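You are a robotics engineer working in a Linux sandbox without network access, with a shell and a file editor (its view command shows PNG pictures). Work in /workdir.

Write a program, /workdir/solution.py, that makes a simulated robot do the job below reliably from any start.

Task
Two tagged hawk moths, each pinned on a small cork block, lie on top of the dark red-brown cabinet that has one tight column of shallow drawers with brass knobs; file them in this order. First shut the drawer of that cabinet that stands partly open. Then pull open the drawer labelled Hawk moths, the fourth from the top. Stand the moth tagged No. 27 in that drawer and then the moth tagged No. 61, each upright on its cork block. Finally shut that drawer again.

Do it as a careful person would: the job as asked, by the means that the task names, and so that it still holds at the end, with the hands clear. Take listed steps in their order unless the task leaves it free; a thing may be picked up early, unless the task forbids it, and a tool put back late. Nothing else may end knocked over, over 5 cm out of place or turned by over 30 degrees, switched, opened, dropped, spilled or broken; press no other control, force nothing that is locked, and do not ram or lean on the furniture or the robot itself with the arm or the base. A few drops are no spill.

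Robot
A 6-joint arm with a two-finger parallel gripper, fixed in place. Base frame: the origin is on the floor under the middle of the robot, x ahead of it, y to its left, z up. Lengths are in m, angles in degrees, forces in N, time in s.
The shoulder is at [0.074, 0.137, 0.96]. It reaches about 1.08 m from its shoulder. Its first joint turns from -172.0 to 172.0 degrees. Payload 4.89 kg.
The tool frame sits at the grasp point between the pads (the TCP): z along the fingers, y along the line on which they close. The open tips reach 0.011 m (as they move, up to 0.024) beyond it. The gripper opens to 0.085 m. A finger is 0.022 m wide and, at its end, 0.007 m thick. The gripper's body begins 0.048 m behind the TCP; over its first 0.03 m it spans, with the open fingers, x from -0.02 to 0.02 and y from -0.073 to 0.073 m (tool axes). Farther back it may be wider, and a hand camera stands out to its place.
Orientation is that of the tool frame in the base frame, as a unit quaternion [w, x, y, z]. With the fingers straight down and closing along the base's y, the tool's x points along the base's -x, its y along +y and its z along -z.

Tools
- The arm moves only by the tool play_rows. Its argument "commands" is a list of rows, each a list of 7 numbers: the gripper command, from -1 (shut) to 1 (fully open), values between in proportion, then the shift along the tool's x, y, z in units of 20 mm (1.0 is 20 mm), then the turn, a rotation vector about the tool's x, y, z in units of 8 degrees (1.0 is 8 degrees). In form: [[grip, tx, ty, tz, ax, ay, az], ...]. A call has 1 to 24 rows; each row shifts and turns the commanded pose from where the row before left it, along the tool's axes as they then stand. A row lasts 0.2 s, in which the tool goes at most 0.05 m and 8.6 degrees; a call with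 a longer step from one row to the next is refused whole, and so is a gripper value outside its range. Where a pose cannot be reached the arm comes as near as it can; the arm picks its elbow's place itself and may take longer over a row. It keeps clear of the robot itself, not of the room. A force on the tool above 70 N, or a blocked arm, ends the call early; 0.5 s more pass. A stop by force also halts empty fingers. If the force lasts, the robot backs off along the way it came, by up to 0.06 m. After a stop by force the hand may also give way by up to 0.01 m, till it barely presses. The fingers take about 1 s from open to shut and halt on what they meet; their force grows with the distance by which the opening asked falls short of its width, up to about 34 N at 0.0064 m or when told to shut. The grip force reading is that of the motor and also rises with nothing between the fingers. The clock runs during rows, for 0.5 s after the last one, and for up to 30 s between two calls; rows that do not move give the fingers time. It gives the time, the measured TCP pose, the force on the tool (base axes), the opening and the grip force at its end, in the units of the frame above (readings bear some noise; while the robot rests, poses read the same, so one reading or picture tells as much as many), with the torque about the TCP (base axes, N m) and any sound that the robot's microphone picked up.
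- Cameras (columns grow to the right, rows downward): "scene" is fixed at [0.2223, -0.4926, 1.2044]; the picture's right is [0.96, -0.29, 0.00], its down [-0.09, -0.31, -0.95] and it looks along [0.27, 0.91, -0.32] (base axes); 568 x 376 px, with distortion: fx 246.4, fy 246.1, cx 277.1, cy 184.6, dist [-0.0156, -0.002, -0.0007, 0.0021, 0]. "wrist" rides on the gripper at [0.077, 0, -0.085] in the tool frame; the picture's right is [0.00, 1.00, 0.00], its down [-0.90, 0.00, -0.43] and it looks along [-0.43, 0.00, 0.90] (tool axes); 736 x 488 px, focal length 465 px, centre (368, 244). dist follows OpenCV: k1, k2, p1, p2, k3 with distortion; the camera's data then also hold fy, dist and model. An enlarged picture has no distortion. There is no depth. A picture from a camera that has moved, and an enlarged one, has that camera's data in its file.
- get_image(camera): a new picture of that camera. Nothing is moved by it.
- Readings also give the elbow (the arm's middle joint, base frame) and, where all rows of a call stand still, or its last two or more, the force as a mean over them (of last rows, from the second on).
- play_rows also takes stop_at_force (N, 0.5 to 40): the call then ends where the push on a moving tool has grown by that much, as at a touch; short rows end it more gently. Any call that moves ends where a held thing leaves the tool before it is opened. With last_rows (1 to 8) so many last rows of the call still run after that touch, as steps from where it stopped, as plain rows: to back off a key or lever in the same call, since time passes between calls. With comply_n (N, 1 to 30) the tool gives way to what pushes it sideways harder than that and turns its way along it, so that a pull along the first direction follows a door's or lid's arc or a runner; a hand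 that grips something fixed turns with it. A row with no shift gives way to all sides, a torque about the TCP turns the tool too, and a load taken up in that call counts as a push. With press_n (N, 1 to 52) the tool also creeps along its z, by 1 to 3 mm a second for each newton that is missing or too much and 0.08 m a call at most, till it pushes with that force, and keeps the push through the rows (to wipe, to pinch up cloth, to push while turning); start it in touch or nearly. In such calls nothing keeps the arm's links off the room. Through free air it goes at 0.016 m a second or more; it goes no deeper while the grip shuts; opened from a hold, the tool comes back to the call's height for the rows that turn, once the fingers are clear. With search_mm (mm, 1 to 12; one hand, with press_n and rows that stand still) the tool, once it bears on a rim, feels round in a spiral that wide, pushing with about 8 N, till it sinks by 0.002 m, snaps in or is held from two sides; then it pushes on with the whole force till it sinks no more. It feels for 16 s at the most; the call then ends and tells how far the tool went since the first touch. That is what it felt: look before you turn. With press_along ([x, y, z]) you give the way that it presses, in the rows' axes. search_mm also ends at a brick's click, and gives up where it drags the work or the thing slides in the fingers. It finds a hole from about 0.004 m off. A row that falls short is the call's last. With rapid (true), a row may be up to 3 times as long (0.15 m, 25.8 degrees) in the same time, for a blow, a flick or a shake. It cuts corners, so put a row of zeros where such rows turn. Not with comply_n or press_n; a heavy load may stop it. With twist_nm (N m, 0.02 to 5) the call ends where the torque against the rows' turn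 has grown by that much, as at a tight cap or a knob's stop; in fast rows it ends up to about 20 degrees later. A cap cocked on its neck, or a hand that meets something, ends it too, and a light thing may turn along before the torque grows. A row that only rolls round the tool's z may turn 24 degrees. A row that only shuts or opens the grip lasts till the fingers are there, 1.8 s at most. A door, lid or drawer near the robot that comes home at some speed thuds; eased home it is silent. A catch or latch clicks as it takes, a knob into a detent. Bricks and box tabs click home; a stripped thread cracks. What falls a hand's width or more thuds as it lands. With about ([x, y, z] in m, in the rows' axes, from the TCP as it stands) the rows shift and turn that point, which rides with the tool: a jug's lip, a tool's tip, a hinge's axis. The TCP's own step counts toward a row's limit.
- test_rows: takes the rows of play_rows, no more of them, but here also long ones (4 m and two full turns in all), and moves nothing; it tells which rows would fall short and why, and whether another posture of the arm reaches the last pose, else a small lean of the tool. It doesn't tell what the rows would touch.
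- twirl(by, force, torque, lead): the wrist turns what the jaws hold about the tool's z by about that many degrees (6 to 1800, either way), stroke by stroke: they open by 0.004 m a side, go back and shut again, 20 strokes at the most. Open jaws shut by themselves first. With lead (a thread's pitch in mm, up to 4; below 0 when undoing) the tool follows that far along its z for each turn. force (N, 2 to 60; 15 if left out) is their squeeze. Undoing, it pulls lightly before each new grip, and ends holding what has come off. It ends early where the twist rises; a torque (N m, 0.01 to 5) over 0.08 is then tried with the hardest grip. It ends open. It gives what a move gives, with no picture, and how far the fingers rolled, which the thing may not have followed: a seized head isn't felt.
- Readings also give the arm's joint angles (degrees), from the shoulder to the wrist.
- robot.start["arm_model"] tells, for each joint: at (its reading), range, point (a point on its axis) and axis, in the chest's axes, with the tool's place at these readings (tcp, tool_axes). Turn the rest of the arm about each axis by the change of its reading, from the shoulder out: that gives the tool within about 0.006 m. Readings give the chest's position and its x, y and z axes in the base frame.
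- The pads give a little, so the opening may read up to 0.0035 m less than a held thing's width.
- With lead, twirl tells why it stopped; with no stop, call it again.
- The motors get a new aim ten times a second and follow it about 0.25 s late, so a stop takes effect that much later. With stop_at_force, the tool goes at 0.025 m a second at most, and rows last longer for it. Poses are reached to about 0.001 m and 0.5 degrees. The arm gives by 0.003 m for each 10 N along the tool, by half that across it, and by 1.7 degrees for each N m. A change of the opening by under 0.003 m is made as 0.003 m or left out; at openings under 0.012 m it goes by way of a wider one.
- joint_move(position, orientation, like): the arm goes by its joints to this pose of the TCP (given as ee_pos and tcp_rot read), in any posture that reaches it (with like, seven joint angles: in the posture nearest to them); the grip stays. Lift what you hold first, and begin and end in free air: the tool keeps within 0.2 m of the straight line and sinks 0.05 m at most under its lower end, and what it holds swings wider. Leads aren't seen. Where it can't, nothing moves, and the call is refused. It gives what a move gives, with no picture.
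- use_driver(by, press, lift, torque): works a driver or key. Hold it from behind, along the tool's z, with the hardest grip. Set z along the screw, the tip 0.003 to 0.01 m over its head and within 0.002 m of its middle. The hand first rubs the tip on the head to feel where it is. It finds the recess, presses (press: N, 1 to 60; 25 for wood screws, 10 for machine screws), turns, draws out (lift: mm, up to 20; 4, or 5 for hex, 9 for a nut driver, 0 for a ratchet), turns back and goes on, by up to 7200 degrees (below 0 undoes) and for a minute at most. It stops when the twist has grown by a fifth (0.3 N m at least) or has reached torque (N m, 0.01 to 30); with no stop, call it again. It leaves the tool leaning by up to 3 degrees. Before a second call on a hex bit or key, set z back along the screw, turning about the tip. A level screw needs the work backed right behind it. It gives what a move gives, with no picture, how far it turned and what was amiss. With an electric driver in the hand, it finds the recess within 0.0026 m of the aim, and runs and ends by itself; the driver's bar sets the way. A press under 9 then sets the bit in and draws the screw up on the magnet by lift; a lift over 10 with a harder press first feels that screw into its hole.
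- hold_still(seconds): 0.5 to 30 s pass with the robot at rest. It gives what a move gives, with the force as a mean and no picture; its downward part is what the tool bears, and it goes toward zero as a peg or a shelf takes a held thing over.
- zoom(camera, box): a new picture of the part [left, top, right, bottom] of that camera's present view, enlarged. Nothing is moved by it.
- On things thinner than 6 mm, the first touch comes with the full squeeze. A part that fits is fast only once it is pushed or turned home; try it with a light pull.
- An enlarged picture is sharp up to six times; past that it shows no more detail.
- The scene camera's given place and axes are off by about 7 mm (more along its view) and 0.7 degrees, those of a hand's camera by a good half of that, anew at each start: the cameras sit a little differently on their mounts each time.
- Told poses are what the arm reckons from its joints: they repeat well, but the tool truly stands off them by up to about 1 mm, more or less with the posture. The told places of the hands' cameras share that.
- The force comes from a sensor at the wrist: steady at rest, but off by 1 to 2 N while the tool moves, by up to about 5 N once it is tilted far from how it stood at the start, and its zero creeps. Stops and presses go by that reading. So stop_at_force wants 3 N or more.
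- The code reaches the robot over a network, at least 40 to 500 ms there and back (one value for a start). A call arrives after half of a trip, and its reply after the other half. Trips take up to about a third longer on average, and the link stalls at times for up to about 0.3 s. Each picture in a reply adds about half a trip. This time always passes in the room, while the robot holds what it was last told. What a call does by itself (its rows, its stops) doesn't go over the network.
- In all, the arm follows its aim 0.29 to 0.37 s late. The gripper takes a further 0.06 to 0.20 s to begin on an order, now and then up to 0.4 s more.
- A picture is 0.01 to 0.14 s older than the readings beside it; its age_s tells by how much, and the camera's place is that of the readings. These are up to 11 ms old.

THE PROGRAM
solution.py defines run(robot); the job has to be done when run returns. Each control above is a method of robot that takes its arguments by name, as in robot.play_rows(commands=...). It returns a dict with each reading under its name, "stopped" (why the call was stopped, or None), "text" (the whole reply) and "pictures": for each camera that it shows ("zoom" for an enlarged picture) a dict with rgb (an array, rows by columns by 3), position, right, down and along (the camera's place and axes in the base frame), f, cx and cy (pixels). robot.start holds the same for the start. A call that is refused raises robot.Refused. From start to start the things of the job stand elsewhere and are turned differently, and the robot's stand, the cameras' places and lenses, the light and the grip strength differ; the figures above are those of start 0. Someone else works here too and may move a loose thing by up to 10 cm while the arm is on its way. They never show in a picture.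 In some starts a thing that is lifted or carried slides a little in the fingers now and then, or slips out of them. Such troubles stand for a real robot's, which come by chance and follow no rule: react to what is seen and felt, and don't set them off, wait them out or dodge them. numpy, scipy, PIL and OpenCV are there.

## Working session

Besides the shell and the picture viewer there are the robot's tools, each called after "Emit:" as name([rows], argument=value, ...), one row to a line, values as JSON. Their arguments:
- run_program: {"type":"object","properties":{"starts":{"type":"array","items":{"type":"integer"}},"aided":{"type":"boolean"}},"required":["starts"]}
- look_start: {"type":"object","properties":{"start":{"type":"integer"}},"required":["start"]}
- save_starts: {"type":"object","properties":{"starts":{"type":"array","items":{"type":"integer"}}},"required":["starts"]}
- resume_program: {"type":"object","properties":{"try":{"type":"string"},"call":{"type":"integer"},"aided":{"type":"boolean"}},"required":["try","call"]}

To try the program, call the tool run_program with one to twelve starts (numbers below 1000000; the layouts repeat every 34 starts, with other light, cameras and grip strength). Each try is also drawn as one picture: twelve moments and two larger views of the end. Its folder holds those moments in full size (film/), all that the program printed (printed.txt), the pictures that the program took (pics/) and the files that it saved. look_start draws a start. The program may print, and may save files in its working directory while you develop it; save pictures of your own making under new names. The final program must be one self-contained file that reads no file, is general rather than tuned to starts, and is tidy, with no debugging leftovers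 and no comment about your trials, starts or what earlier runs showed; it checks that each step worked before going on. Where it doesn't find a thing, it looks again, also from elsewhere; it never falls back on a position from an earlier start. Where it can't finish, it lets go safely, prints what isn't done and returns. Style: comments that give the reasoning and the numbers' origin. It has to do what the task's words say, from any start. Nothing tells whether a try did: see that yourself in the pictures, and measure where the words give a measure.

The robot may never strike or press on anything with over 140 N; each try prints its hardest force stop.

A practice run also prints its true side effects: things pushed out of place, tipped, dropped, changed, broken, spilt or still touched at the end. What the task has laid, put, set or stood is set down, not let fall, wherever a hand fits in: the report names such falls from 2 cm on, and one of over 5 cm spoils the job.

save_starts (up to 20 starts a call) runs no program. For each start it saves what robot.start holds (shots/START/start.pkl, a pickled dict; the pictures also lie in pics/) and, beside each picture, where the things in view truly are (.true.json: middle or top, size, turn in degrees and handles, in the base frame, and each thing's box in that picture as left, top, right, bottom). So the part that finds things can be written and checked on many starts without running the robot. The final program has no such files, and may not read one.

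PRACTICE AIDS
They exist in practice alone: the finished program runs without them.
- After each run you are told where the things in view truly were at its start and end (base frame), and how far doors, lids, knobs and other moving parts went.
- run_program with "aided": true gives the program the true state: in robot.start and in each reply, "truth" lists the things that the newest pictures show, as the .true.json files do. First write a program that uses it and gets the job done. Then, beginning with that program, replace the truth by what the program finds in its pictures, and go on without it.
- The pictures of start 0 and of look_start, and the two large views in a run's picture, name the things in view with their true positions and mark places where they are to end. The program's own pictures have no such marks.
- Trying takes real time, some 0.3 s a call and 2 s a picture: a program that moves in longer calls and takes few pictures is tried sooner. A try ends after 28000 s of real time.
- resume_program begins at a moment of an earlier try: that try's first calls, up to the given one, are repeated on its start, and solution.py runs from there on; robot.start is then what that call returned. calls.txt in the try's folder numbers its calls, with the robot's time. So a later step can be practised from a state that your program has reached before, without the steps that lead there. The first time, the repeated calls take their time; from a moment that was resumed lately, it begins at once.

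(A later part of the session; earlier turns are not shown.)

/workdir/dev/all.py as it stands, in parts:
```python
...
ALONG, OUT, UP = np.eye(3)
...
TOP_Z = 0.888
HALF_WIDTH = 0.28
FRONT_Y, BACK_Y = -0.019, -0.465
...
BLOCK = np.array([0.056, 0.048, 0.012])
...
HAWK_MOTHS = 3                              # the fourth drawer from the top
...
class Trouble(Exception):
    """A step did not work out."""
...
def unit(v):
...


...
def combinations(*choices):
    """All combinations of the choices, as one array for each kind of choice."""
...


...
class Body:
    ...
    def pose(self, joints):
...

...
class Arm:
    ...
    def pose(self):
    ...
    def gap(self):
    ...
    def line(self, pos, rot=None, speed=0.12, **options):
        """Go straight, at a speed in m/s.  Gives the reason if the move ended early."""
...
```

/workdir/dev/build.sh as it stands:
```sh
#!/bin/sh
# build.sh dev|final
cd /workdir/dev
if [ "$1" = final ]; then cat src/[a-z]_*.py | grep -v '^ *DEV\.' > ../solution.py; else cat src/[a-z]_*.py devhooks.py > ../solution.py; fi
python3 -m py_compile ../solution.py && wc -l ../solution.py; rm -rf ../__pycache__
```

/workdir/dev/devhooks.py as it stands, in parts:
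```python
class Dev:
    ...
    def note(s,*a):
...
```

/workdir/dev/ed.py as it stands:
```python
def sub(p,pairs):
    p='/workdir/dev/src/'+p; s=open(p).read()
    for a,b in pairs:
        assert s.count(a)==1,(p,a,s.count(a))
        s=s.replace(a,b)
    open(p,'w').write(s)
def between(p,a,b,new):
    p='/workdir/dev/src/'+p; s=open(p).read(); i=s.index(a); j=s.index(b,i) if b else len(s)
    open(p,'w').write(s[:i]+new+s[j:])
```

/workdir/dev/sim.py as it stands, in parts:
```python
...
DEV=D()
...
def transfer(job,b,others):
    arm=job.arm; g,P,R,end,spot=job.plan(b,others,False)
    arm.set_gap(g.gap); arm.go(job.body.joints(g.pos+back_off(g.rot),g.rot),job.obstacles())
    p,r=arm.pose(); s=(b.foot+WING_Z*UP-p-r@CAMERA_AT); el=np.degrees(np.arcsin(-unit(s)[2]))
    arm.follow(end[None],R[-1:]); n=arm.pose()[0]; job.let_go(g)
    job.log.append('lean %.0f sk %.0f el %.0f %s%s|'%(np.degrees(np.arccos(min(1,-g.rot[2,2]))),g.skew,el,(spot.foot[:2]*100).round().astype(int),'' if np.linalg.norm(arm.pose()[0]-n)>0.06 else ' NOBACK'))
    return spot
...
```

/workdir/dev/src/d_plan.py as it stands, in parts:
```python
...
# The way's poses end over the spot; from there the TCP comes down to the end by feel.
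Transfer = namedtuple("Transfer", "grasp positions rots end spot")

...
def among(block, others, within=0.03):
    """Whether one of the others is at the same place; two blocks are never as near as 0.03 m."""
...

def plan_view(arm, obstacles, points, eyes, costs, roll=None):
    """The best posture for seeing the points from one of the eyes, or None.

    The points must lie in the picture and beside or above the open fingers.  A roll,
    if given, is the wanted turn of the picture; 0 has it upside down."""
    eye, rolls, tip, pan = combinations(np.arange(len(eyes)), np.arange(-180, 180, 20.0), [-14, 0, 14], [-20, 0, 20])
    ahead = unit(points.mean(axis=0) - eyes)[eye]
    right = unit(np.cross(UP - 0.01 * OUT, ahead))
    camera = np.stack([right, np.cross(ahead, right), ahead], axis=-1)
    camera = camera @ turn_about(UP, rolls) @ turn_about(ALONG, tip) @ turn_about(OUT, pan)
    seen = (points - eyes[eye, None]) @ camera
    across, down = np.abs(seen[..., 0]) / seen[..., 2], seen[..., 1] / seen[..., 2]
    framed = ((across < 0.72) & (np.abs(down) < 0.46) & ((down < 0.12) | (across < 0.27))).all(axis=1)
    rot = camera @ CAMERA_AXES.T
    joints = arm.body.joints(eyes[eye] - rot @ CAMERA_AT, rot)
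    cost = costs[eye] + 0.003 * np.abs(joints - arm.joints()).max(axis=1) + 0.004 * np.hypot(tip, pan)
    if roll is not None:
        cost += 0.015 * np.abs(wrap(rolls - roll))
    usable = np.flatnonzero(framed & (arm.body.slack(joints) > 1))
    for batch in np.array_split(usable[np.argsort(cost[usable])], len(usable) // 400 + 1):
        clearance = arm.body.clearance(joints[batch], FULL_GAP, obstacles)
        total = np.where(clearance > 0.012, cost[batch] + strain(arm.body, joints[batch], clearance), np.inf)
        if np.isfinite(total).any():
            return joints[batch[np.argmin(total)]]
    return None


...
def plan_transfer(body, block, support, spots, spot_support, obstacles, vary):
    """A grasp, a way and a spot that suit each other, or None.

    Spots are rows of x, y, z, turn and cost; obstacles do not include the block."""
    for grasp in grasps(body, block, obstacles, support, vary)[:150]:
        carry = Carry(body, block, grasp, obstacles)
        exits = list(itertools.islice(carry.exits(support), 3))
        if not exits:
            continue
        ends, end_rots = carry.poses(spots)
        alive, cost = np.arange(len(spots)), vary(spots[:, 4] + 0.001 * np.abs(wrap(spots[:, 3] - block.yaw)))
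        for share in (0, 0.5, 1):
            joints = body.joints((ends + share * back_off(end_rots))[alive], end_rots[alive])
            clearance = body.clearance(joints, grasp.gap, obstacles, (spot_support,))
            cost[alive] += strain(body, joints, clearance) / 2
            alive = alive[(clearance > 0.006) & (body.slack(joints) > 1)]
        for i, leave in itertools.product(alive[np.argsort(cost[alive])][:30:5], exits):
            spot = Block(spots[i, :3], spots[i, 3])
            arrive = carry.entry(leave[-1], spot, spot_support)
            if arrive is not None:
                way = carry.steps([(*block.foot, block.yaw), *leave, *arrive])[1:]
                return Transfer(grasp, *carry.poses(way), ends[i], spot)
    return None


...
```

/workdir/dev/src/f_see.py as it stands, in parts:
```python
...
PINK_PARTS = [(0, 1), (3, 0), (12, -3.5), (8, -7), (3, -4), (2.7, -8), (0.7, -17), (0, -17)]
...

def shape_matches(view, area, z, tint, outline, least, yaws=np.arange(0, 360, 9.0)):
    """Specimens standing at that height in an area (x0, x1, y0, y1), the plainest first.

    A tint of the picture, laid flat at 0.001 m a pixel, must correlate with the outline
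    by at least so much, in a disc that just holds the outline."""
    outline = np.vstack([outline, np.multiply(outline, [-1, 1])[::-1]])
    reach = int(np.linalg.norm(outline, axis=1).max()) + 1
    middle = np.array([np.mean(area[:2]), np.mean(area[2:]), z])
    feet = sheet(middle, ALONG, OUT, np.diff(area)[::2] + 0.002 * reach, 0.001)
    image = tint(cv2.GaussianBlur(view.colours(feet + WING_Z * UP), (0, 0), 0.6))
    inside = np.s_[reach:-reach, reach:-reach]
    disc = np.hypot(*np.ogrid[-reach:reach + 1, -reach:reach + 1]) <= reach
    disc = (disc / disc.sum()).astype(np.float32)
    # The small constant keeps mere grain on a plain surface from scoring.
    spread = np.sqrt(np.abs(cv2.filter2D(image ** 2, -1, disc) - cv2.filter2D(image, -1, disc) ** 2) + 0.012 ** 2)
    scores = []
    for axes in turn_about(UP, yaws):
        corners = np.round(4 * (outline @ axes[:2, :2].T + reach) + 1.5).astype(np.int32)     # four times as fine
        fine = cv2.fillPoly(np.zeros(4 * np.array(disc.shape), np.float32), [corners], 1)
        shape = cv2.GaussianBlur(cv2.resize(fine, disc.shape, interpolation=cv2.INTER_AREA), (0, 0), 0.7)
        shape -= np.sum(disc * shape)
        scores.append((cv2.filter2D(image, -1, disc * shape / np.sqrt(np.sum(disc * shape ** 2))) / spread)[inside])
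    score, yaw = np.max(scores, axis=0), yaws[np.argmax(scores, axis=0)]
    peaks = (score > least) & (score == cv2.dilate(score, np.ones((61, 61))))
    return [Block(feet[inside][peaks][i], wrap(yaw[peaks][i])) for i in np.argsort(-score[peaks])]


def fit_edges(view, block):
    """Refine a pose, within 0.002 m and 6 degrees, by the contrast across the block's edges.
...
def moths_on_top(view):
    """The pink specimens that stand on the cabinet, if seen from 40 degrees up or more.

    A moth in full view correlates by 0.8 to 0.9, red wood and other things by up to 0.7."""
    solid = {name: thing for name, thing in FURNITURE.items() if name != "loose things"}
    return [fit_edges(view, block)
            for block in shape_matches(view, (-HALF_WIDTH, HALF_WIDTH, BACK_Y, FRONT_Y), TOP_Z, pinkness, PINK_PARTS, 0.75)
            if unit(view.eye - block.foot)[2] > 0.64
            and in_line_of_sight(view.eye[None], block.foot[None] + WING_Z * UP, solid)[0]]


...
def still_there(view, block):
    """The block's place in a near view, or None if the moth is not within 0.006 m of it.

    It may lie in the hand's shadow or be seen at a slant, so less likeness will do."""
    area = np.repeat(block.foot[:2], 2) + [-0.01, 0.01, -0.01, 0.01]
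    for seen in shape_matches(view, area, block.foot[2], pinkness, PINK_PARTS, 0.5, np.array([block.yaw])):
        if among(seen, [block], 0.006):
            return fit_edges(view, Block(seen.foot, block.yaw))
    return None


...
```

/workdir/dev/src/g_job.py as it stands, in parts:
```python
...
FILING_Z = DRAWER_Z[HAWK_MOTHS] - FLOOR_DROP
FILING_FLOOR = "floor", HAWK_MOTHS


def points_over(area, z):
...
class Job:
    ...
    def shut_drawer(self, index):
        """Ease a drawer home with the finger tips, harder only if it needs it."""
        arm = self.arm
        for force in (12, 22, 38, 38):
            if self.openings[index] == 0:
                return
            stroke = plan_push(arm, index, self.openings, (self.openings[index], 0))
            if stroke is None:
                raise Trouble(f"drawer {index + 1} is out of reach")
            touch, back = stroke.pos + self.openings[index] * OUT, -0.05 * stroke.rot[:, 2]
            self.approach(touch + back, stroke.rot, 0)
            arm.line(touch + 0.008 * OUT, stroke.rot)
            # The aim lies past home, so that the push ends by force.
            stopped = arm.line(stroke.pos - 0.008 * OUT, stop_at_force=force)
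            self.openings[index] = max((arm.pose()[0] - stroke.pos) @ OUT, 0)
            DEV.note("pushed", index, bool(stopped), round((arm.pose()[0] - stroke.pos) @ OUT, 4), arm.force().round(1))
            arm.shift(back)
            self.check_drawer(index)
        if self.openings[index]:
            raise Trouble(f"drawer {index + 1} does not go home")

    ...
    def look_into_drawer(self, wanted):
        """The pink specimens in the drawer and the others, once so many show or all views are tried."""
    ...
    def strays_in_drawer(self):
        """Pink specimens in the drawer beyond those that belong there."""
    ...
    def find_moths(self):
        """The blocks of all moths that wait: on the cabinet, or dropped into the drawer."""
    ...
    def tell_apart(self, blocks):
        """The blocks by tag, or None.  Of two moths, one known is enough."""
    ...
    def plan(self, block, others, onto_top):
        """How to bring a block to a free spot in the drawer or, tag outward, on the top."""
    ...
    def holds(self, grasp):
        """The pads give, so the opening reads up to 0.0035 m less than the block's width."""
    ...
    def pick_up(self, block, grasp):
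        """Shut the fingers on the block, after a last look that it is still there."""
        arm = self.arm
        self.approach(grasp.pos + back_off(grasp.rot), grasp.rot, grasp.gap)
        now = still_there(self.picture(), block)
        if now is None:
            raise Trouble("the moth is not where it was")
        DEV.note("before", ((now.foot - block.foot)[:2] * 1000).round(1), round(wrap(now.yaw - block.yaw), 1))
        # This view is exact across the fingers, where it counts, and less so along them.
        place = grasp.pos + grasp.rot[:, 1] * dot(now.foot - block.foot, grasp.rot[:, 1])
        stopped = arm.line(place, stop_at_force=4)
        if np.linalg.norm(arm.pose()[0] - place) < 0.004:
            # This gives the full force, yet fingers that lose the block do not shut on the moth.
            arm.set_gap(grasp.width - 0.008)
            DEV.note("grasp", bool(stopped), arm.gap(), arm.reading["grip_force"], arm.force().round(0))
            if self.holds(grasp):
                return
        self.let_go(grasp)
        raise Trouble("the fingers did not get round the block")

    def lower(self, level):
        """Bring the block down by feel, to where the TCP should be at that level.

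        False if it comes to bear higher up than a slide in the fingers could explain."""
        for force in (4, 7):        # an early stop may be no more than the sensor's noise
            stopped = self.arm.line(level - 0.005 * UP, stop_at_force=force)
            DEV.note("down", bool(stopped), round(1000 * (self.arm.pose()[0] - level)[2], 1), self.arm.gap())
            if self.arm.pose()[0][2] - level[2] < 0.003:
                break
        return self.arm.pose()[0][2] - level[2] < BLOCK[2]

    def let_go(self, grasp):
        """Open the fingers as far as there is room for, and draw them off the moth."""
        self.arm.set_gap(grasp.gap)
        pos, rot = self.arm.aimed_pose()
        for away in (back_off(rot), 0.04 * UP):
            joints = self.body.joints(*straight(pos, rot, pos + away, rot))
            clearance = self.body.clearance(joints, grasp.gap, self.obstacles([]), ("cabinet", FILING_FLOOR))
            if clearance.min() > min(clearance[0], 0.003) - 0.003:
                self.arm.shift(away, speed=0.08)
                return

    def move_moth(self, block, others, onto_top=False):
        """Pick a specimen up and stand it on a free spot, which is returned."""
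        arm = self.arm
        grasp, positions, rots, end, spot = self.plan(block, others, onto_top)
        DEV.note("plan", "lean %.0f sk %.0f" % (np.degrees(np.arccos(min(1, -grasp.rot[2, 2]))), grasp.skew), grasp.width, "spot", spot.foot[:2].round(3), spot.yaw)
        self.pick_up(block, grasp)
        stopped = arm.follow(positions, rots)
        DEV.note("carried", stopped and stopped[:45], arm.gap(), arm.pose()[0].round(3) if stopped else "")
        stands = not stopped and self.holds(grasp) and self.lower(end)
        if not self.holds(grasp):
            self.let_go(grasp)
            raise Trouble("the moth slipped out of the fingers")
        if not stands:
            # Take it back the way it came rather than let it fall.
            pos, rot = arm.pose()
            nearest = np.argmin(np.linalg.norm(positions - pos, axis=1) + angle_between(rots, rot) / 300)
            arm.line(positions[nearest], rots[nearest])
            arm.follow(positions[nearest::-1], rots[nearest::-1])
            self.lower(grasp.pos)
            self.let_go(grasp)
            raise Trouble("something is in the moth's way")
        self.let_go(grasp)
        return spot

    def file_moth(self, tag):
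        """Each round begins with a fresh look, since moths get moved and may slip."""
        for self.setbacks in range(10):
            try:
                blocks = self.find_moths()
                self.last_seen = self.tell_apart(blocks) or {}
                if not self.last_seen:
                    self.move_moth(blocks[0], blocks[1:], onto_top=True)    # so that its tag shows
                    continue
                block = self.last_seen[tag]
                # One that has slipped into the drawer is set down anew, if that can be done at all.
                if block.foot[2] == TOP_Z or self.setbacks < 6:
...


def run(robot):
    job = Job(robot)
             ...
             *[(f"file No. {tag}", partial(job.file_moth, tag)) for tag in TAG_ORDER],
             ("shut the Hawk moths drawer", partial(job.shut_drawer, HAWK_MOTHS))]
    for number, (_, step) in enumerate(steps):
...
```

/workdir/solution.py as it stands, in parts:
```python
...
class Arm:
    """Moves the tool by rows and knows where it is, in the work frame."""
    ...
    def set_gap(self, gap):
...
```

```bash
cd /workdir/dev; cp -r src src_v2; python3 - <<'E'
from ed import *
sub('d_plan.py',[('''def plan_view(arm, obstacles, points, eyes, costs, roll=None):
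    """The best posture for seeing the points from one of the eyes, or None.

    The points must lie in the picture and beside or above the open fingers.  A roll,
    if given, is the wanted turn of the picture; 0 has it upside down."""
    eye, rolls, tip, pan = combinations(np.arange(len(eyes)), np.arange(-180, 180, 20.0), [-14, 0, 14], [-20, 0, 20])
''','''def framed(seen):
    """Whether points, in the camera's axes, are in the picture and clear of the open fingers.

    The limits leave half a block to spare at 0.4 m."""
    across, down = np.abs(seen[..., 0]) / seen[..., 2], seen[..., 1] / seen[..., 2]
    return (across < 0.72) & (np.abs(down) < 0.46) & ((down < 0.12) | (across < 0.27))


def plan_view(arm, obstacles, points, eyes, costs, roll=None):
    """The best posture for seeing the points from one of the eyes, or None.

    A roll, if given, is the wanted turn of the picture; 0 has it upside down."""
    eye, rolls, tip, pan = combinations(np.arange(len(eyes)), np.arange(-180, 180, 20.0), [-14, 0, 14], [-20, 0, 20])
'''),
('''    seen = (points - eyes[eye, None]) @ camera
    across, down = np.abs(seen[..., 0]) / seen[..., 2], seen[..., 1] / seen[..., 2]
    framed = ((across < 0.72) & (np.abs(down) < 0.46) & ((down < 0.12) | (across < 0.27))).all(axis=1)
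''','''    shows_all = framed((points - eyes[eye, None]) @ camera).all(axis=1)
'''),
('np.flatnonzero(framed & (arm','np.flatnonzero(shows_all & (arm'),
])
sub('f_see.py',[('''    return [fit_edges(view, block)
            for block in shape_matches(view, (-HALF_WIDTH, HALF_WIDTH, BACK_Y, FRONT_Y), TOP_Z, pinkness, PINK_PARTS, 0.75)
            if unit(view.eye - block.foot)[2] > 0.64
''','''    top = -HALF_WIDTH, HALF_WIDTH, BACK_Y, FRONT_Y
    return [fit_edges(view, block) for block in shape_matches(view, top, TOP_Z, pinkness, PINK_PARTS, 0.75)
            if unit(view.eye - block.foot)[2] > 0.64 and framed((block.foot - view.eye) @ view.axes)
'''),
('''    """The pink specimens that stand on the cabinet, if seen from 40 degrees up or more.
''','''    """The pink specimens that stand on the cabinet, if seen whole and from 40 degrees up or more.
'''),
('''outline, least, yaws=np.arange(0, 360, 9.0)):''','''outline, least, yaws=range(0, 360, 9)):'''),
('''    outline = np.vstack([outline, np.multiply(outline, [-1, 1])[::-1]])
''','''    outline, yaws = np.vstack([outline, np.multiply(outline, [-1, 1])[::-1]]), np.array(yaws, float)
'''),
('0.5, np.array([block.yaw])):','0.5, [block.yaw]):'),
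])
between('g_job.py','    def lower(self, level):','    def let_go','''    def lower(self, grasp, level):
        """Bring the block down by feel, to where the TCP should be at that level.

        False if it comes to bear higher up than a slide in the fingers could explain."""
        for force in (4, 7):        # an early stop may be no more than the sensor's noise
            if self.holds(grasp) and self.arm.pose()[0][2] > level[2] + 0.003:
                self.arm.line(level - 0.005 * UP, stop_at_force=force)
                DEV.note("down", round(1000 * (self.arm.pose()[0] - level)[2], 1), self.arm.gap())
        return self.arm.pose()[0][2] < level[2] + BLOCK[2]

''')
sub('g_job.py',[
('''        stands = not stopped and self.holds(grasp) and self.lower(end)
''','''        stands = not stopped and self.lower(grasp, end)
'''),
('''            self.lower(grasp.pos)
            self.let_go(grasp)
''','''            self.lower(grasp, grasp.pos)
            self.let_go(grasp)
            self.strays_in_drawer()         # notes anew where the drawer's specimens are
'''),
('''        self.let_go(grasp)
        return spot
''','''        self.let_go(grasp)
'''),
('''stand it on a free spot, which is returned."""''','''stand it on a free spot."""'''),
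('''        grasp, positions, rots, end, spot = self.plan(block, others, onto_top)
''','''        grasp, positions, rots, end = self.plan(block, others, onto_top)
'''),
('''grasp.width, "spot", spot.foot[:2].round(3), spot.yaw)''','''grasp.width, "end", end[:2].round(3))'''),
('''        stopped = arm.line(place, stop_at_force=4)
''','''        arm.line(place, stop_at_force=4)
'''),
('"grasp", bool(stopped), arm.gap()','"grasp", arm.gap()'),
('''            stopped = arm.line(stroke.pos - 0.008 * OUT, stop_at_force=force)
''','''            arm.line(stroke.pos - 0.008 * OUT, stop_at_force=force)
'''),
('"pushed", index, bool(stopped), round','"pushed", index, round'),
])
sub('d_plan.py',[('"grasp positions rots end spot"','"grasp positions rots end"'),('ends[i], spot)','ends[i])')])
between('g_job.py','    def file_moth(self, tag):','def run(robot):','''    def try_to_file(self, tag):
        """Begin with a fresh look, since moths get moved and may slip; end with one as a check."""
        blocks = self.find_moths()
        self.last_seen = self.tell_apart(blocks) or {}
        if not self.last_seen:
            self.move_moth(blocks[0], blocks[1:], onto_top=True)
            raise Trouble("a moth had to be turned to show its tag")
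        block = self.last_seen[tag]
        # One that has slipped into the drawer is set down anew, if that can be done at all.
        if block.foot[2] == TOP_Z or self.setbacks < ROUNDS - 4:
            self.move_moth(block, [other for other in blocks if other is not block])
        del self.last_seen[tag]
        # Only an upright moth shows its outline at the wings' height.
        pink, _ = self.look_into_drawer(len(self.collection) + 1)
        new = [seen for seen in pink if not among(seen, self.collection)]
        if not new:
            raise Trouble("the moth does not stand in the drawer")
        self.collection.append(new[0])
        self.waiting.remove(tag)

    def file_moth(self, tag):
        self.setbacks = 0
        while tag in self.waiting:
            try:
                self.try_to_file(tag)
            except Trouble as trouble:
                self.setbacks += 1
                if self.setbacks == ROUNDS:
                    raise
                print(f"No. {tag}: {trouble}; looking again.")

    def check_contents(self):
        """A specimen that has fallen over could be crushed as the drawer shuts."""
        if sum(map(len, self.look_into_drawer(len(self.collection)))) < len(self.collection):
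            raise Trouble("not all specimens stand upright in the drawer")


''')
sub('g_job.py',[('''FILING_FLOOR = "floor", HAWK_MOTHS
''','''FILING_FLOOR = "floor", HAWK_MOTHS
ROUNDS = 10                 # tries at filing one moth
'''),
('''             ("shut the Hawk moths drawer"''','''             ("see that all stand upright", job.check_contents),
             ("shut the Hawk moths drawer"'''),
])
E
sed -i 's/g,P,R,end,spot=job.plan(b,others,False)/g,P,R,end=job.plan(b,others,False); spot=Block(end-R[-1]@g.rot.T@(g.pos-b.foot),b.yaw+np.degrees(Rotation.from_matrix(R[-1]@g.rot.T).as_rotvec()[2]))/' sim.py
sh build.sh dev; awk 'length>120 && !/DEV/ {print FILENAME": "FNR": "length}' src/*.py
```

```text
1492 ../solution.py
```

```bash
cd /workdir/dev; cat > droptest.py <<'E'

# fault injection: open the fingers once per moth somewhere on the carry
_follow0=Arm.follow
_dropped=set()
def _follow(self,positions,rots,**o):
    import sys
    f=sys._getframe(1)
    if f.f_code.co_name=='move_moth':
        job=f.f_locals['self']; key=job.waiting[0]; g=f.f_locals['grasp']; b=f.f_locals['block']
        if key not in _dropped and b.foot[2]==TOP_Z:
            _dropped.add(key)
            rng=np.random.default_rng(int(abs(job.placing[0])*1e7))
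            u=rng.random(4)[2*len(_dropped)-2:]
            feet=positions-(rots@g.rot.T)@(g.pos-b.foot)
            first=int(np.argmax(feet[:,1]>-0.035)); last=int(np.argmax((feet[:,2]<0.78)))
            k=first+int(u[0]*(last-first))
            _follow0(self,positions[:k+1],rots[:k+1])
            DEV.note('DROP',key,k,len(positions),feet[k].round(3))
            self.set_gap(g.width+0.008); self.set_gap(g.width-0.008)
            return 'dropped'
    return _follow0(self,positions,rots,**o)
Arm.follow=_follow
E
sh build.sh dev; cat droptest.py >> ../solution.py
```

```text
1492 ../solution.py
```

Emit:
run_program(starts=[1,2,3,5,7,8,20,25])

```text
start 1: the program ran to its end; ended at 396 s after 171 calls; force stops 0; side effects: dry moth was dropped, not set down; pinned hawk moth was let fall 22 cm into its place; picture: runs/013_start1/film.png
truly, at the start (base frame, m): browns drawer middle [0.73, -0.735, 0.691], slid to 0.12 (shut 0.0, open 0.346); hawk moths drawer middle [0.73, -0.855, 0.625], slid to 0.0 (shut 0.0, open 0.346); pinned hawk moth middle [0.662, -0.704, 0.9], turned -57.0 degrees; pinned hawk moth middle [0.508, -0.849, 0.9], turned -58.0 degrees
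truly, at the end (base frame, m): browns drawer middle [0.73, -0.855, 0.691], slid to -0.0 (shut 0.0, open 0.346); hawk moths drawer middle [0.73, -0.855, 0.625], slid to -0.0 (shut 0.0, open 0.346); pinned hawk moth middle [0.67, -0.942, 0.626], turned -90.0 degrees; relaxing chamber door middle [0.785, -0.774, 0.982], turned to 0.0 degrees (shut 0.0, open 110.0); relaxing chamber switch middle [0.64, -0.756, 0.947], turned to -0.0 degrees (shut 0.0, open 50.0); pinned hawk moth middle [0.862, -0.79, 0.626], turned -175.0 degrees; whites drawer middle [0.73, -0.855, 0.823], slid to 0.0 (shut 0.0, open 0.346); blues drawer middle [0.73, -0.855, 0.757], slid to 0.0 (shut 0.0, open 0.346); pinned hawk moth middle [0.953, -0.787, 0.626], turned -180.0 degrees; relaxing chamber middle [0.75, -0.877, 0.978], turned -180.0 degrees; glass water dish middle [0.845, -0.924, 0.922], turned 180.0 degrees; coppers drawer middle [0.73, -0.855, 0.559], slid to 0.0 (shut 0.0, open 0.346)
truly, parts that move: browns drawer slides from 0 (shut) to 346 (open) mm: 120 at the start, -0 to 120 on the way, -0 at the end; hawk moths drawer slides from 0 (shut) to 346 (open) mm: 0 at the start, 0 to 332.2 on the way, -0 at the end; cordless feather dryer switch turns from 0 (shut) to 50 (open) degrees: -0 at the start, -0 to -0 on the way, -0 at the end; relaxing chamber door turns from 0 (shut) to 110 (open) degrees: 0 at the start, 0 to 0 on the way, 0 at the end; whites drawer slides from 0 (shut) to 346 (open) mm: 0 at the start, 0 to 0 on the way, 0 at the end; blues drawer slides from 0 (shut) to 346 (open) mm: 0 at the start, 0 to 0 on the way, 0 at the end; coppers drawer slides from 0 (shut) to 346 (open) mm: 0 at the start, 0 to 0 on the way, 0 at the end; ground beetles drawer slides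 from 0 (shut) to 346 (open) mm: 0 at the start, 0 to 0 on the way, 0 at the end
No. 27: the moth slipped out of the fingers; looking again.
No. 61: the moth slipped out of the fingers; looking again.
Both moths are filed and the drawers are shut.

start 2: the program ran to its end; ended at 636 s after 343 calls; force stops 0; side effects: dry moth tipped; dry moth was dropped, not set down; pinned hawk moth was let fall 20 cm into its place; picture: runs/013_start2/film.png
truly, at the start (base frame, m): browns drawer middle [0.73, -0.735, 0.691], slid to 0.12 (shut 0.0, open 0.346); hawk moths drawer middle [0.73, -0.855, 0.625], slid to 0.0 (shut 0.0, open 0.346); pinned hawk moth middle [0.731, -0.722, 0.9], turned 160.0 degrees; pinned hawk moth middle [0.518, -0.81, 0.9], turned 24.0 degrees; screen microscope lamp middle [0.17, -0.803, 0.93], turned to -0.0 degrees (shut 0.0, open 50.0); specimen slide middle [0.05, -0.754, 0.877], turned 180.0 degrees; screen microscope focus middle [0.194, -0.904, 1.071], turned to 0.0 degrees (shut 0.0, open 180.0); specimen slide middle [0.05, -0.799, 0.877], turned -176.0 degrees
truly, at the end (base frame, m): browns drawer middle [0.73, -0.855, 0.691], slid to -0.0 (shut 0.0, open 0.346); hawk moths drawer middle [0.73, -0.523, 0.625], slid to 0.3328 (shut 0.0, open 0.346); pinned hawk moth middle [0.672, -0.618, 0.626], turned -162.0 degrees; hawk moths drawer compartment top [0.73, -0.568, 0.614], turned 180.0 degrees; pinned hawk moth middle [0.518, -0.81, 0.9], turned 24.0 degrees; relaxing chamber switch middle [0.64, -0.756, 0.947], turned to -0.0 degrees (shut 0.0, open 50.0); relaxing chamber door middle [0.785, -0.774, 0.982], turned to 0.0 degrees (shut 0.0, open 110.0); relaxing chamber middle [0.75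, -0.877, 0.978], turned 180.0 degrees
truly, parts that move: browns drawer slides from 0 (shut) to 346 (open) mm: 120 at the start, -0 to 120 on the way, -0 at the end; hawk moths drawer slides from 0 (shut) to 346 (open) mm: 0 at the start, 0 to 332.8 on the way, 332.8 at the end; screen microscope lamp turns from 0 (shut) to 50 (open) degrees: -0 at the start, -0 to -0 on the way, -0 at the end; screen microscope focus turns from 0 (shut) to 180 (open) degrees: 0 at the start, 0 to 0 on the way, 0 at the end; relaxing chamber switch turns from 0 (shut) to 50 (open) degrees: -0 at the start, -0 to -0 on the way, -0 at the end; relaxing chamber door turns from 0 (shut) to 110 (open) degrees: 0 at the start, 0 to 0 on the way, 0 at the end; whites drawer slides from 0 (shut) to 346 (open) mm: 0 at the start, 0 to 0 on the way, 0 at the end; blues drawer slides from 0 (shut) to 346 (open) mm: 0 at the start, 0 to 0 on the way, 0 at the end
No. 27: the moth slipped out of the fingers; looking again.
No. 27: 1 loose moths are to be seen instead of 2; looking again.
No. 27: 1 loose moths are to be seen instead of 2; looking again.
No. 27: 1 loose moths are to be seen instead of 2; looking again.
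No. 27: 1 loose moths are to be seen instead of 2; looking again.
No. 27: 1 loose moths are to be seen instead of 2; looking again.
No. 27: 1 loose moths are to be seen instead of 2; looking again.
No. 27: 1 loose moths are to be seen instead of 2; looking again.
No. 27: 1 loose moths are to be seen instead of 2; looking again.
Stopped: 1 loose moths are to be seen instead of 2.  Not done: file No. 27; file No. 61; see that all stand upright; shut the Hawk moths drawer.

start 3: the program ran to its end; ended at 738 s after 380 calls; force stops 0; side effects: dry moth tipped; dry moth was dropped, not set down; dry moth was dropped, not set down; pinned hawk moth was let fall 19 cm into its place; pinned hawk moth was let fall 18 cm into its place; picture: runs/013_start3/film.png
truly, at the start (base frame, m): browns drawer middle [0.43, -0.535, 0.691], slid to 0.12 (shut 0.0, open 0.346); pinned hawk moth middle [0.424, -0.501, 0.9], turned -54.0 degrees; pinned hawk moth middle [0.23, -0.771, 0.9], turned 29.0 degrees; relaxing chamber switch middle [0.34, -0.556, 0.947], turned to -0.0 degrees (shut 0.0, open 50.0); relaxing chamber door middle [0.485, -0.574, 0.982], turned to 0.0 degrees (shut 0.0, open 110.0); relaxing chamber middle [0.45, -0.677, 0.978], turned -180.0 degrees; whites drawer middle [0.43, -0.655, 0.823], slid to 0.0 (shut 0.0, open 0.346)
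truly, at the end (base frame, m): browns drawer middle [0.43, -0.655, 0.691], slid to -0.0 (shut 0.0, open 0.346); hawk moths drawer middle [0.43, -0.322, 0.625], slid to 0.3336 (shut 0.0, open 0.346); pinned hawk moth middle [0.369, -0.415, 0.626], turned -60.0 degrees; hawk moths drawer compartment top [0.43, -0.367, 0.614], turned 180.0 degrees; pinned hawk moth middle [0.359, -0.323, 0.634], turned 132.0 degrees; relaxing chamber switch middle [0.34, -0.556, 0.947], turned to -0.0 degrees (shut 0.0, open 50.0); relaxing chamber door middle [0.485, -0.574, 0.982], turned to 0.0 degrees (shut 0.0, open 110.0); relaxing chamber middle [0.45, -0.677, 0.978], turned -180.0 degrees
truly, parts that move: browns drawer slides from 0 (shut) to 346 (open) mm: 120 at the start, -0 to 120 on the way, -0 at the end; relaxing chamber switch turns from 0 (shut) to 50 (open) degrees: -0 at the start, -0 to -0 on the way, -0 at the end; relaxing chamber door turns from 0 (shut) to 110 (open) degrees: 0 at the start, 0 to 0 on the way, 0 at the end; whites drawer slides from 0 (shut) to 346 (open) mm: 0 at the start, 0 to 0 on the way, 0 at the end; blues drawer slides from 0 (shut) to 346 (open) mm: 0 at the start, 0 to 0 on the way, 0 at the end; coppers drawer slides from 0 (shut) to 346 (open) mm: 0 at the start, 0 to 0 on the way, 0 at the end; hawk moths drawer slides from 0 (shut) to 346 (open) mm: 0 at the start, 0 to 333.7 on the way, 333.6 at the end; ground beetles drawer slides from 0 (shut) to 346 (open) mm: 0 at the start, 0 to 0 on the way, 0 at the end
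No. 27: the moth slipped out of the fingers; looking again.
No. 61: the moth slipped out of the fingers; looking again.
No. 61: 0 loose moths are to be seen instead of 1; looking again.
No. 61: 0 loose moths are to be seen instead of 1; looking again.
No. 61: 0 loose moths are to be seen instead of 1; looking again.
No. 61: 0 loose moths are to be seen instead of 1; looking again.
No. 61: 0 loose moths are to be seen instead of 1; looking again.
No. 61: 0 loose moths are to be seen instead of 1; looking again.
No. 61: 0 loose moths are to be seen instead of 1; looking again.
No. 61: 0 loose moths are to be seen instead of 1; looking again.
Stopped: 0 loose moths are to be seen instead of 1.  Not done: file No. 61; see that all stand upright; shut the Hawk moths drawer.

start 5: the program ran to its end; ended at 347 s after 169 calls; force stops 0; side effects: dry moth was dropped, not set down; pinned hawk moth was let fall 22 cm into its place; picture: runs/013_start5/film.png
truly, at the start (base frame, m): browns drawer middle [0.73, -0.735, 0.691], slid to 0.12 (shut 0.0, open 0.346); hawk moths drawer middle [0.73, -0.855, 0.625], slid to 0.0 (shut 0.0, open 0.346); pinned hawk moth middle [0.695, -0.714, 0.9], turned -119.0 degrees; pinned hawk moth middle [0.536, -0.761, 0.9], turned -20.0 degrees; cordless feather dryer switch middle [0.574, 0.17, 1.011], turned to -0.0 degrees (shut 0.0, open 50.0); cordless feather dryer middle [0.574, 0.194, 0.91], turned -180.0 degrees; cotton wadding middle [0.635, 0.185, 0.839]; winding crank middle [0.705, 0.23, 0.879], turned to 0.0 degrees (shut 0.0, open 360.0); cotton wadding middle [0.668, 0.213, 0.838]; pheasant feather middle [0.547, 0.291, 0.822], turned -32.0 degrees; little bird middle [0.814, 0.271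, 0.953], turned to 0.0 degrees (shut 0.0, open 360.0); glass eye card middle [0.634, 0.295, 0.823], turned -115.0 degrees; clockwork singing bird middle [0.814, 0.27, 0.959], turned -90.0 degrees; clockwork singing bird catch middle [0.715, 0.305, 0.844], turned to -0.0 degrees (shut 0.0, open 50.0); leg wire middle [0.83, 0.171, 0.822], turned 0.0 degrees; leg wire middle [0.842, 0.149, 0.822], turned 0.0 degrees
truly, at the end (base frame, m): browns drawer middle [0.73, -0.855, 0.691], slid to -0.0 (shut 0.0, open 0.346); hawk moths drawer middle [0.73, -0.855, 0.625], slid to -0.0 (shut 0.0, open 0.346); pinned hawk moth middle [0.67, -0.957, 0.626], turned -90.0 degrees; relaxing chamber switch middle [0.64, -0.756, 0.947], turned to -0.0 degrees (shut 0.0, open 50.0); relaxing chamber door middle [0.785, -0.774, 0.982], turned to 0.0 degrees (shut 0.0, open 110.0); whites drawer middle [0.73, -0.855, 0.823], slid to 0.0 (shut 0.0, open 0.346); blues drawer middle [0.73, -0.855, 0.757], slid to 0.0 (shut 0.0, open 0.346); coppers drawer middle [0.73, -0.855, 0.559], slid to 0.0 (shut 0.0, open 0.346); relaxing chamber middle [0.75, -0.877, 0.978], turned -180.0 degrees; glass water dish middle [0.845, -0.924, 0.922], turned 180.0 degrees; pinned hawk moth middle [0.951, -0.883, 0.626], turned 174.0 degrees
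truly, parts that move: browns drawer slides from 0 (shut) to 346 (open) mm: 120 at the start, -0 to 120 on the way, -0 at the end; hawk moths drawer slides from 0 (shut) to 346 (open) mm: 0 at the start, 0 to 331.9 on the way, -0 at the end; cordless feather dryer switch turns from 0 (shut) to 50 (open) degrees: -0 at the start, -0 to -0 on the way, -0 at the end; winding crank turns from 0 (shut) to 360 (open) degrees: 0 at the start, 0 to 0 on the way, 0 at the end; little bird turns from 0 (shut) to 360 (open) degrees: 0 at the start, 0 to 0 on the way, 0 at the end; clockwork singing bird catch turns from 0 (shut) to 50 (open) degrees: -0 at the start, -0 to -0 on the way, -0 at the end; relaxing chamber switch turns from 0 (shut) to 50 (open) degrees: -0 at the start, -0 to -0 on the way, -0 at the end; relaxing chamber door turns from 0 (shut) to 110 (open) degrees: 0 at the start, 0 to 0 on the way, 0 at the end
No. 27: the moth slipped out of the fingers; looking again.
No. 61: the moth slipped out of the fingers; looking again.
Both moths are filed and the drawers are shut.

start 7: the program ran to its end; ended at 639 s after 382 calls; force stops 0; side effects: dry moth tipped; dry moth was dropped, not set down; dry moth was dropped, not set down; pinned hawk moth was let fall 29 cm into its place; pinned hawk moth was let fall 23 cm into its place; picture: runs/013_start7/film.png
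truly, at the start (base frame, m): browns drawer middle [0.753, -0.074, 0.691], slid to 0.12 (shut 0.0, open 0.346); pinned hawk moth middle [0.716, -0.306, 0.9], turned -56.0 degrees; pinned hawk moth middle [0.62, -0.303, 0.9], turned 48.0 degrees
truly, at the end (base frame, m): browns drawer middle [0.838, -0.159, 0.691], slid to -0.0 (shut 0.0, open 0.346); hawk moths drawer middle [0.603, 0.076, 0.625], slid to 0.3322 (shut 0.0, open 0.346); pinned hawk moth middle [0.539, -0.116, 0.626], turned -14.0 degrees; hawk moths drawer compartment top [0.635, 0.044, 0.614], turned -135.0 degrees; pinned hawk moth middle [0.535, -0.079, 0.639], turned -103.0 degrees; relaxing chamber switch middle [0.704, -0.153, 0.947], turned to -0.0 degrees (shut 0.0, open 50.0); relaxing chamber door middle [0.82, -0.063, 0.982], turned to 0.0 degrees (shut 0.0, open 110.0); relaxing chamber middle [0.868, -0.161, 0.978], turned -135.0 degrees
truly, parts that move: browns drawer slides from 0 (shut) to 346 (open) mm: 120 at the start, -0 to 120 on the way, -0 at the end; relaxing chamber switch turns from 0 (shut) to 50 (open) degrees: -0 at the start, -0 to -0 on the way, -0 at the end; screen microscope focus turns from 0 (shut) to 180 (open) degrees: 0 at the start, 0 to 0 on the way, 0 at the end; screen microscope lamp turns from 0 (shut) to 50 (open) degrees: -0 at the start, -0 to -0 on the way, -0 at the end; relaxing chamber door turns from 0 (shut) to 110 (open) degrees: 0 at the start, 0 to 0 on the way, 0 at the end; hawk moths drawer slides from 0 (shut) to 346 (open) mm: 0 at the start, 0 to 332.4 on the way, 332.2 at the end; whites drawer slides from 0 (shut) to 346 (open) mm: 0 at the start, 0 to 0 on the way, 0 at the end; blues drawer slides from 0 (shut) to 346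 (open) mm: 0 at the start, 0 to 0 on the way, 0 at the end
No. 27: the moth slipped out of the fingers; looking again.
No. 61: the moth slipped out of the fingers; looking again.
No. 61: 0 loose moths are to be seen instead of 1; looking again.
No. 61: 0 loose moths are to be seen instead of 1; looking again.
No. 61: 0 loose moths are to be seen instead of 1; looking again.
No. 61: 0 loose moths are to be seen instead of 1; looking again.
No. 61: 0 loose moths are to be seen instead of 1; looking again.
No. 61: 0 loose moths are to be seen instead of 1; looking again.
No. 61: 0 loose moths are to be seen instead of 1; looking again.
No. 61: 0 loose moths are to be seen instead of 1; looking again.
Stopped: 0 loose moths are to be seen instead of 1.  Not done: file No. 61; see that all stand upright; shut the Hawk moths drawer.

start 8: the program ran to its end; ended at 627 s after 372 calls; force stops 0; side effects: dry moth tipped; dry moth was dropped, not set down; dry moth was dropped, not set down; pinned hawk moth was let fall 25 cm into its place; pinned hawk moth was let fall 28 cm into its place; picture: runs/013_start8/film.png
truly, at the start (base frame, m): browns drawer middle [0.48, -0.585, 0.691], slid to 0.12 (shut 0.0, open 0.346); pinned hawk moth middle [0.229, -0.72, 0.9], turned 105.0 degrees; pinned hawk moth middle [0.298, -0.872, 0.9], turned -58.0 degrees; relaxing chamber switch middle [0.39, -0.606, 0.947], turned to -0.0 degrees (shut 0.0, open 50.0); relaxing chamber door middle [0.535, -0.624, 0.982], turned to 0.0 degrees (shut 0.0, open 110.0); relaxing chamber middle [0.5, -0.727, 0.978], turned -180.0 degrees
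truly, at the end (base frame, m): browns drawer middle [0.48, -0.705, 0.691], slid to -0.0 (shut 0.0, open 0.346); hawk moths drawer middle [0.48, -0.373, 0.625], slid to 0.3321 (shut 0.0, open 0.346); pinned hawk moth middle [0.321, -0.45, 0.626], turned -64.0 degrees; hawk moths drawer compartment top [0.48, -0.418, 0.614], turned 180.0 degrees; pinned hawk moth middle [0.265, -0.453, 0.626], turned 61.0 degrees; relaxing chamber switch middle [0.39, -0.606, 0.947], turned to -0.0 degrees (shut 0.0, open 50.0); relaxing chamber door middle [0.535, -0.624, 0.982], turned to 0.0 degrees (shut 0.0, open 110.0); relaxing chamber middle [0.5, -0.727, 0.978], turned -180.0 degrees
truly, parts that move: browns drawer slides from 0 (shut) to 346 (open) mm: 120 at the start, -0 to 120 on the way, -0 at the end; relaxing chamber switch turns from 0 (shut) to 50 (open) degrees: -0 at the start, -0 to -0 on the way, -0 at the end; relaxing chamber door turns from 0 (shut) to 110 (open) degrees: 0 at the start, 0 to 0 on the way, 0 at the end; whites drawer slides from 0 (shut) to 346 (open) mm: 0 at the start, 0 to 0 on the way, -0 at the end; blues drawer slides from 0 (shut) to 346 (open) mm: 0 at the start, 0 to 0 on the way, 0 at the end; leaf beetles drawer slides from 0 (shut) to 346 (open) mm: 0 at the start, 0 to 0 on the way, 0 at the end; hawk moths drawer slides from 0 (shut) to 346 (open) mm: 0 at the start, 0 to 332.1 on the way, 332.1 at the end; coppers drawer slides from 0 (shut) to 346 (open) mm: 0 at the start, 0 to 0 on the way, 0 at the end
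No. 27: the moth slipped out of the fingers; looking again.
No. 61: the moth slipped out of the fingers; looking again.
No. 61: 0 loose moths are to be seen instead of 1; looking again.
No. 61: 0 loose moths are to be seen instead of 1; looking again.
No. 61: 0 loose moths are to be seen instead of 1; looking again.
No. 61: 0 loose moths are to be seen instead of 1; looking again.
No. 61: 0 loose moths are to be seen instead of 1; looking again.
No. 61: 0 loose moths are to be seen instead of 1; looking again.
No. 61: 0 loose moths are to be seen instead of 1; looking again.
No. 61: 0 loose moths are to be seen instead of 1; looking again.
Stopped: 0 loose moths are to be seen instead of 1.  Not done: file No. 61; see that all stand upright; shut the Hawk moths drawer.

start 20: the program ran to its end; ended at 386 s after 167 calls; force stops 0; side effects: dry moth was dropped, not set down; pinned hawk moth was let fall 17 cm into its place; picture: runs/013_start20/film.png
truly, at the start (base frame, m): browns drawer middle [0.58, -0.585, 0.691], slid to 0.12 (shut 0.0, open 0.346); pinned hawk moth middle [0.363, -0.732, 0.9], turned -136.0 degrees; pinned hawk moth middle [0.399, -0.826, 0.9], turned -126.0 degrees
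truly, at the end (base frame, m): browns drawer middle [0.58, -0.705, 0.691], slid to -0.0 (shut 0.0, open 0.346); hawk moths drawer middle [0.58, -0.705, 0.625], slid to -0.0 (shut 0.0, open 0.346); pinned hawk moth middle [0.501, -0.793, 0.626], turned -149.0 degrees; pinned hawk moth middle [0.661, -0.814, 0.626], turned -90.0 degrees; relaxing chamber door middle [0.635, -0.624, 0.982], turned to 0.0 degrees (shut 0.0, open 110.0); relaxing chamber switch middle [0.49, -0.606, 0.947], turned to -0.0 degrees (shut 0.0, open 50.0); whites drawer middle [0.58, -0.705, 0.823], slid to 0.0 (shut 0.0, open 0.346); blues drawer middle [0.58, -0.705, 0.757], slid to 0.0 (shut 0.0, open 0.346); relaxing chamber middle [0.6, -0.727, 0.978], turned 180.0 degrees; glass water dish middle [0.695, -0.774, 0.922], turned 180.0 degrees; coppers drawer middle [0.58, -0.705, 0.559], slid to 0.0 (shut 0.0, open 0.346)
truly, parts that move: browns drawer slides from 0 (shut) to 346 (open) mm: 120 at the start, -0 to 120 on the way, -0 at the end; relaxing chamber switch turns from 0 (shut) to 50 (open) degrees: -0 at the start, -0 to -0 on the way, -0 at the end; relaxing chamber door turns from 0 (shut) to 110 (open) degrees: 0 at the start, 0 to 0 on the way, 0 at the end; whites drawer slides from 0 (shut) to 346 (open) mm: 0 at the start, 0 to 0 on the way, 0 at the end; blues drawer slides from 0 (shut) to 346 (open) mm: 0 at the start, 0 to 0 on the way, 0 at the end; leaf beetles drawer slides from 0 (shut) to 346 (open) mm: 0 at the start, 0 to 0 on the way, 0 at the end; hawk moths drawer slides from 0 (shut) to 346 (open) mm: 0 at the start, 0 to 331.2 on the way, -0 at the end; coppers drawer slides from 0 (shut) to 346 (open) mm: 0 at the start, 0 to 0 on the way, 0 at the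 end
No. 27: the moth slipped out of the fingers; looking again.
No. 61: the moth slipped out of the fingers; looking again.
Both moths are filed and the drawers are shut.

start 25: the program ran to its end; ended at 455 s after 219 calls; force stops 0; side effects: dry moth was dropped, not set down; pinned hawk moth was let fall 28 cm into its place; picture: runs/013_start25/film.png
truly, at the start (base frame, m): browns drawer middle [0.48, -0.585, 0.691], slid to 0.12 (shut 0.0, open 0.346); pinned hawk moth middle [0.466, -0.549, 0.9], turned -76.0 degrees; pinned hawk moth middle [0.248, -0.718, 0.9], turned 132.0 degrees; screen microscope middle [-0.02, -0.734, 1.053], turned 180.0 degrees; specimen slide middle [-0.2, -0.604, 0.877], turned 180.0 degrees; specimen slide middle [-0.2, -0.649, 0.877], turned -176.0 degrees; specimen slide middle [-0.2, -0.694, 0.877], turned -172.0 degrees; ammonites drawer middle [0.036, -0.723, 0.788], slid to 0.0 (shut 0.0, open 0.314); relaxing chamber switch middle [0.39, -0.606, 0.947], turned to -0.0 degrees (shut 0.0, open 50.0); smoky quartz cluster middle [-0.075, -0.877, 1.395], turned 174.0 degrees; specimen jar middle [0.019, -0.879, 1.433], turned 178.0 degrees
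truly, at the end (base frame, m): browns drawer middle [0.48, -0.705, 0.691], slid to -0.0 (shut 0.0, open 0.346); hawk moths drawer middle [0.48, -0.705, 0.625], slid to -0.0 (shut 0.0, open 0.346); pinned hawk moth middle [0.383, -0.827, 0.626], turned 45.0 degrees; relaxing chamber door middle [0.535, -0.624, 0.982], turned to 0.0 degrees (shut 0.0, open 110.0); pinned butterfly middle [0.598, -0.645, 0.692], turned 177.0 degrees; pinned butterfly middle [0.513, -0.645, 0.692], turned 180.0 degrees; relaxing chamber switch middle [0.39, -0.606, 0.947], turned to -0.0 degrees (shut 0.0, open 50.0); pinned butterfly middle [0.416, -0.648, 0.692], turned -173.0 degrees; whites drawer middle [0.48, -0.705, 0.823], slid to -0.0 (shut 0.0, open 0.346); blues drawer middle [0.48, -0.705, 0.757], slid to 0.0 (shut 0.0, open 0.346); relaxing chamber middle [0.5, -0.727, 0.978], turned 180.0 degrees; glass water dish middle [0.595, -0.774, 0.922], turned 180.0 degrees; coppers drawer middle [0.48, -0.705, 0.559], slid to 0.0 (shut 0.0, open 0.346)
truly, parts that move: browns drawer slides from 0 (shut) to 346 (open) mm: 120 at the start, -0 to 120 on the way, -0 at the end; ammonites drawer slides from 0 (shut) to 314 (open) mm: 0 at the start, 0 to 0 on the way, 0 at the end; relaxing chamber switch turns from 0 (shut) to 50 (open) degrees: -0 at the start, -0 to -0 on the way, -0 at the end; relaxing chamber door turns from 0 (shut) to 110 (open) degrees: 0 at the start, 0 to 0 on the way, 0 at the end; whites drawer slides from 0 (shut) to 346 (open) mm: 0 at the start, 0 to 0 on the way, -0 at the end; blues drawer slides from 0 (shut) to 346 (open) mm: 0 at the start, 0 to 0 on the way, 0 at the end; duplicates drawer slides from 0 (shut) to 346 (open) mm: 0 at the start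, 0 to 0 on the way, 0 at the end; hawk moths drawer slides from 0 (shut) to 346 (open) mm: 0 at the start, 0 to 332.5 on the way, -0 at the end
No. 27: the moth slipped out of the fingers; looking again.
No. 27: the moth cannot be reached or has no free spot; looking again.
No. 27: the moth cannot be reached or has no free spot; looking again.
No. 27: the moth cannot be reached or has no free spot; looking again.
No. 27: the moth cannot be reached or has no free spot; looking again.
No. 27: the moth cannot be reached or has no free spot; looking again.
No. 61: the moth slipped out of the fingers; looking again.
Both moths are filed and the drawers are shut.
```

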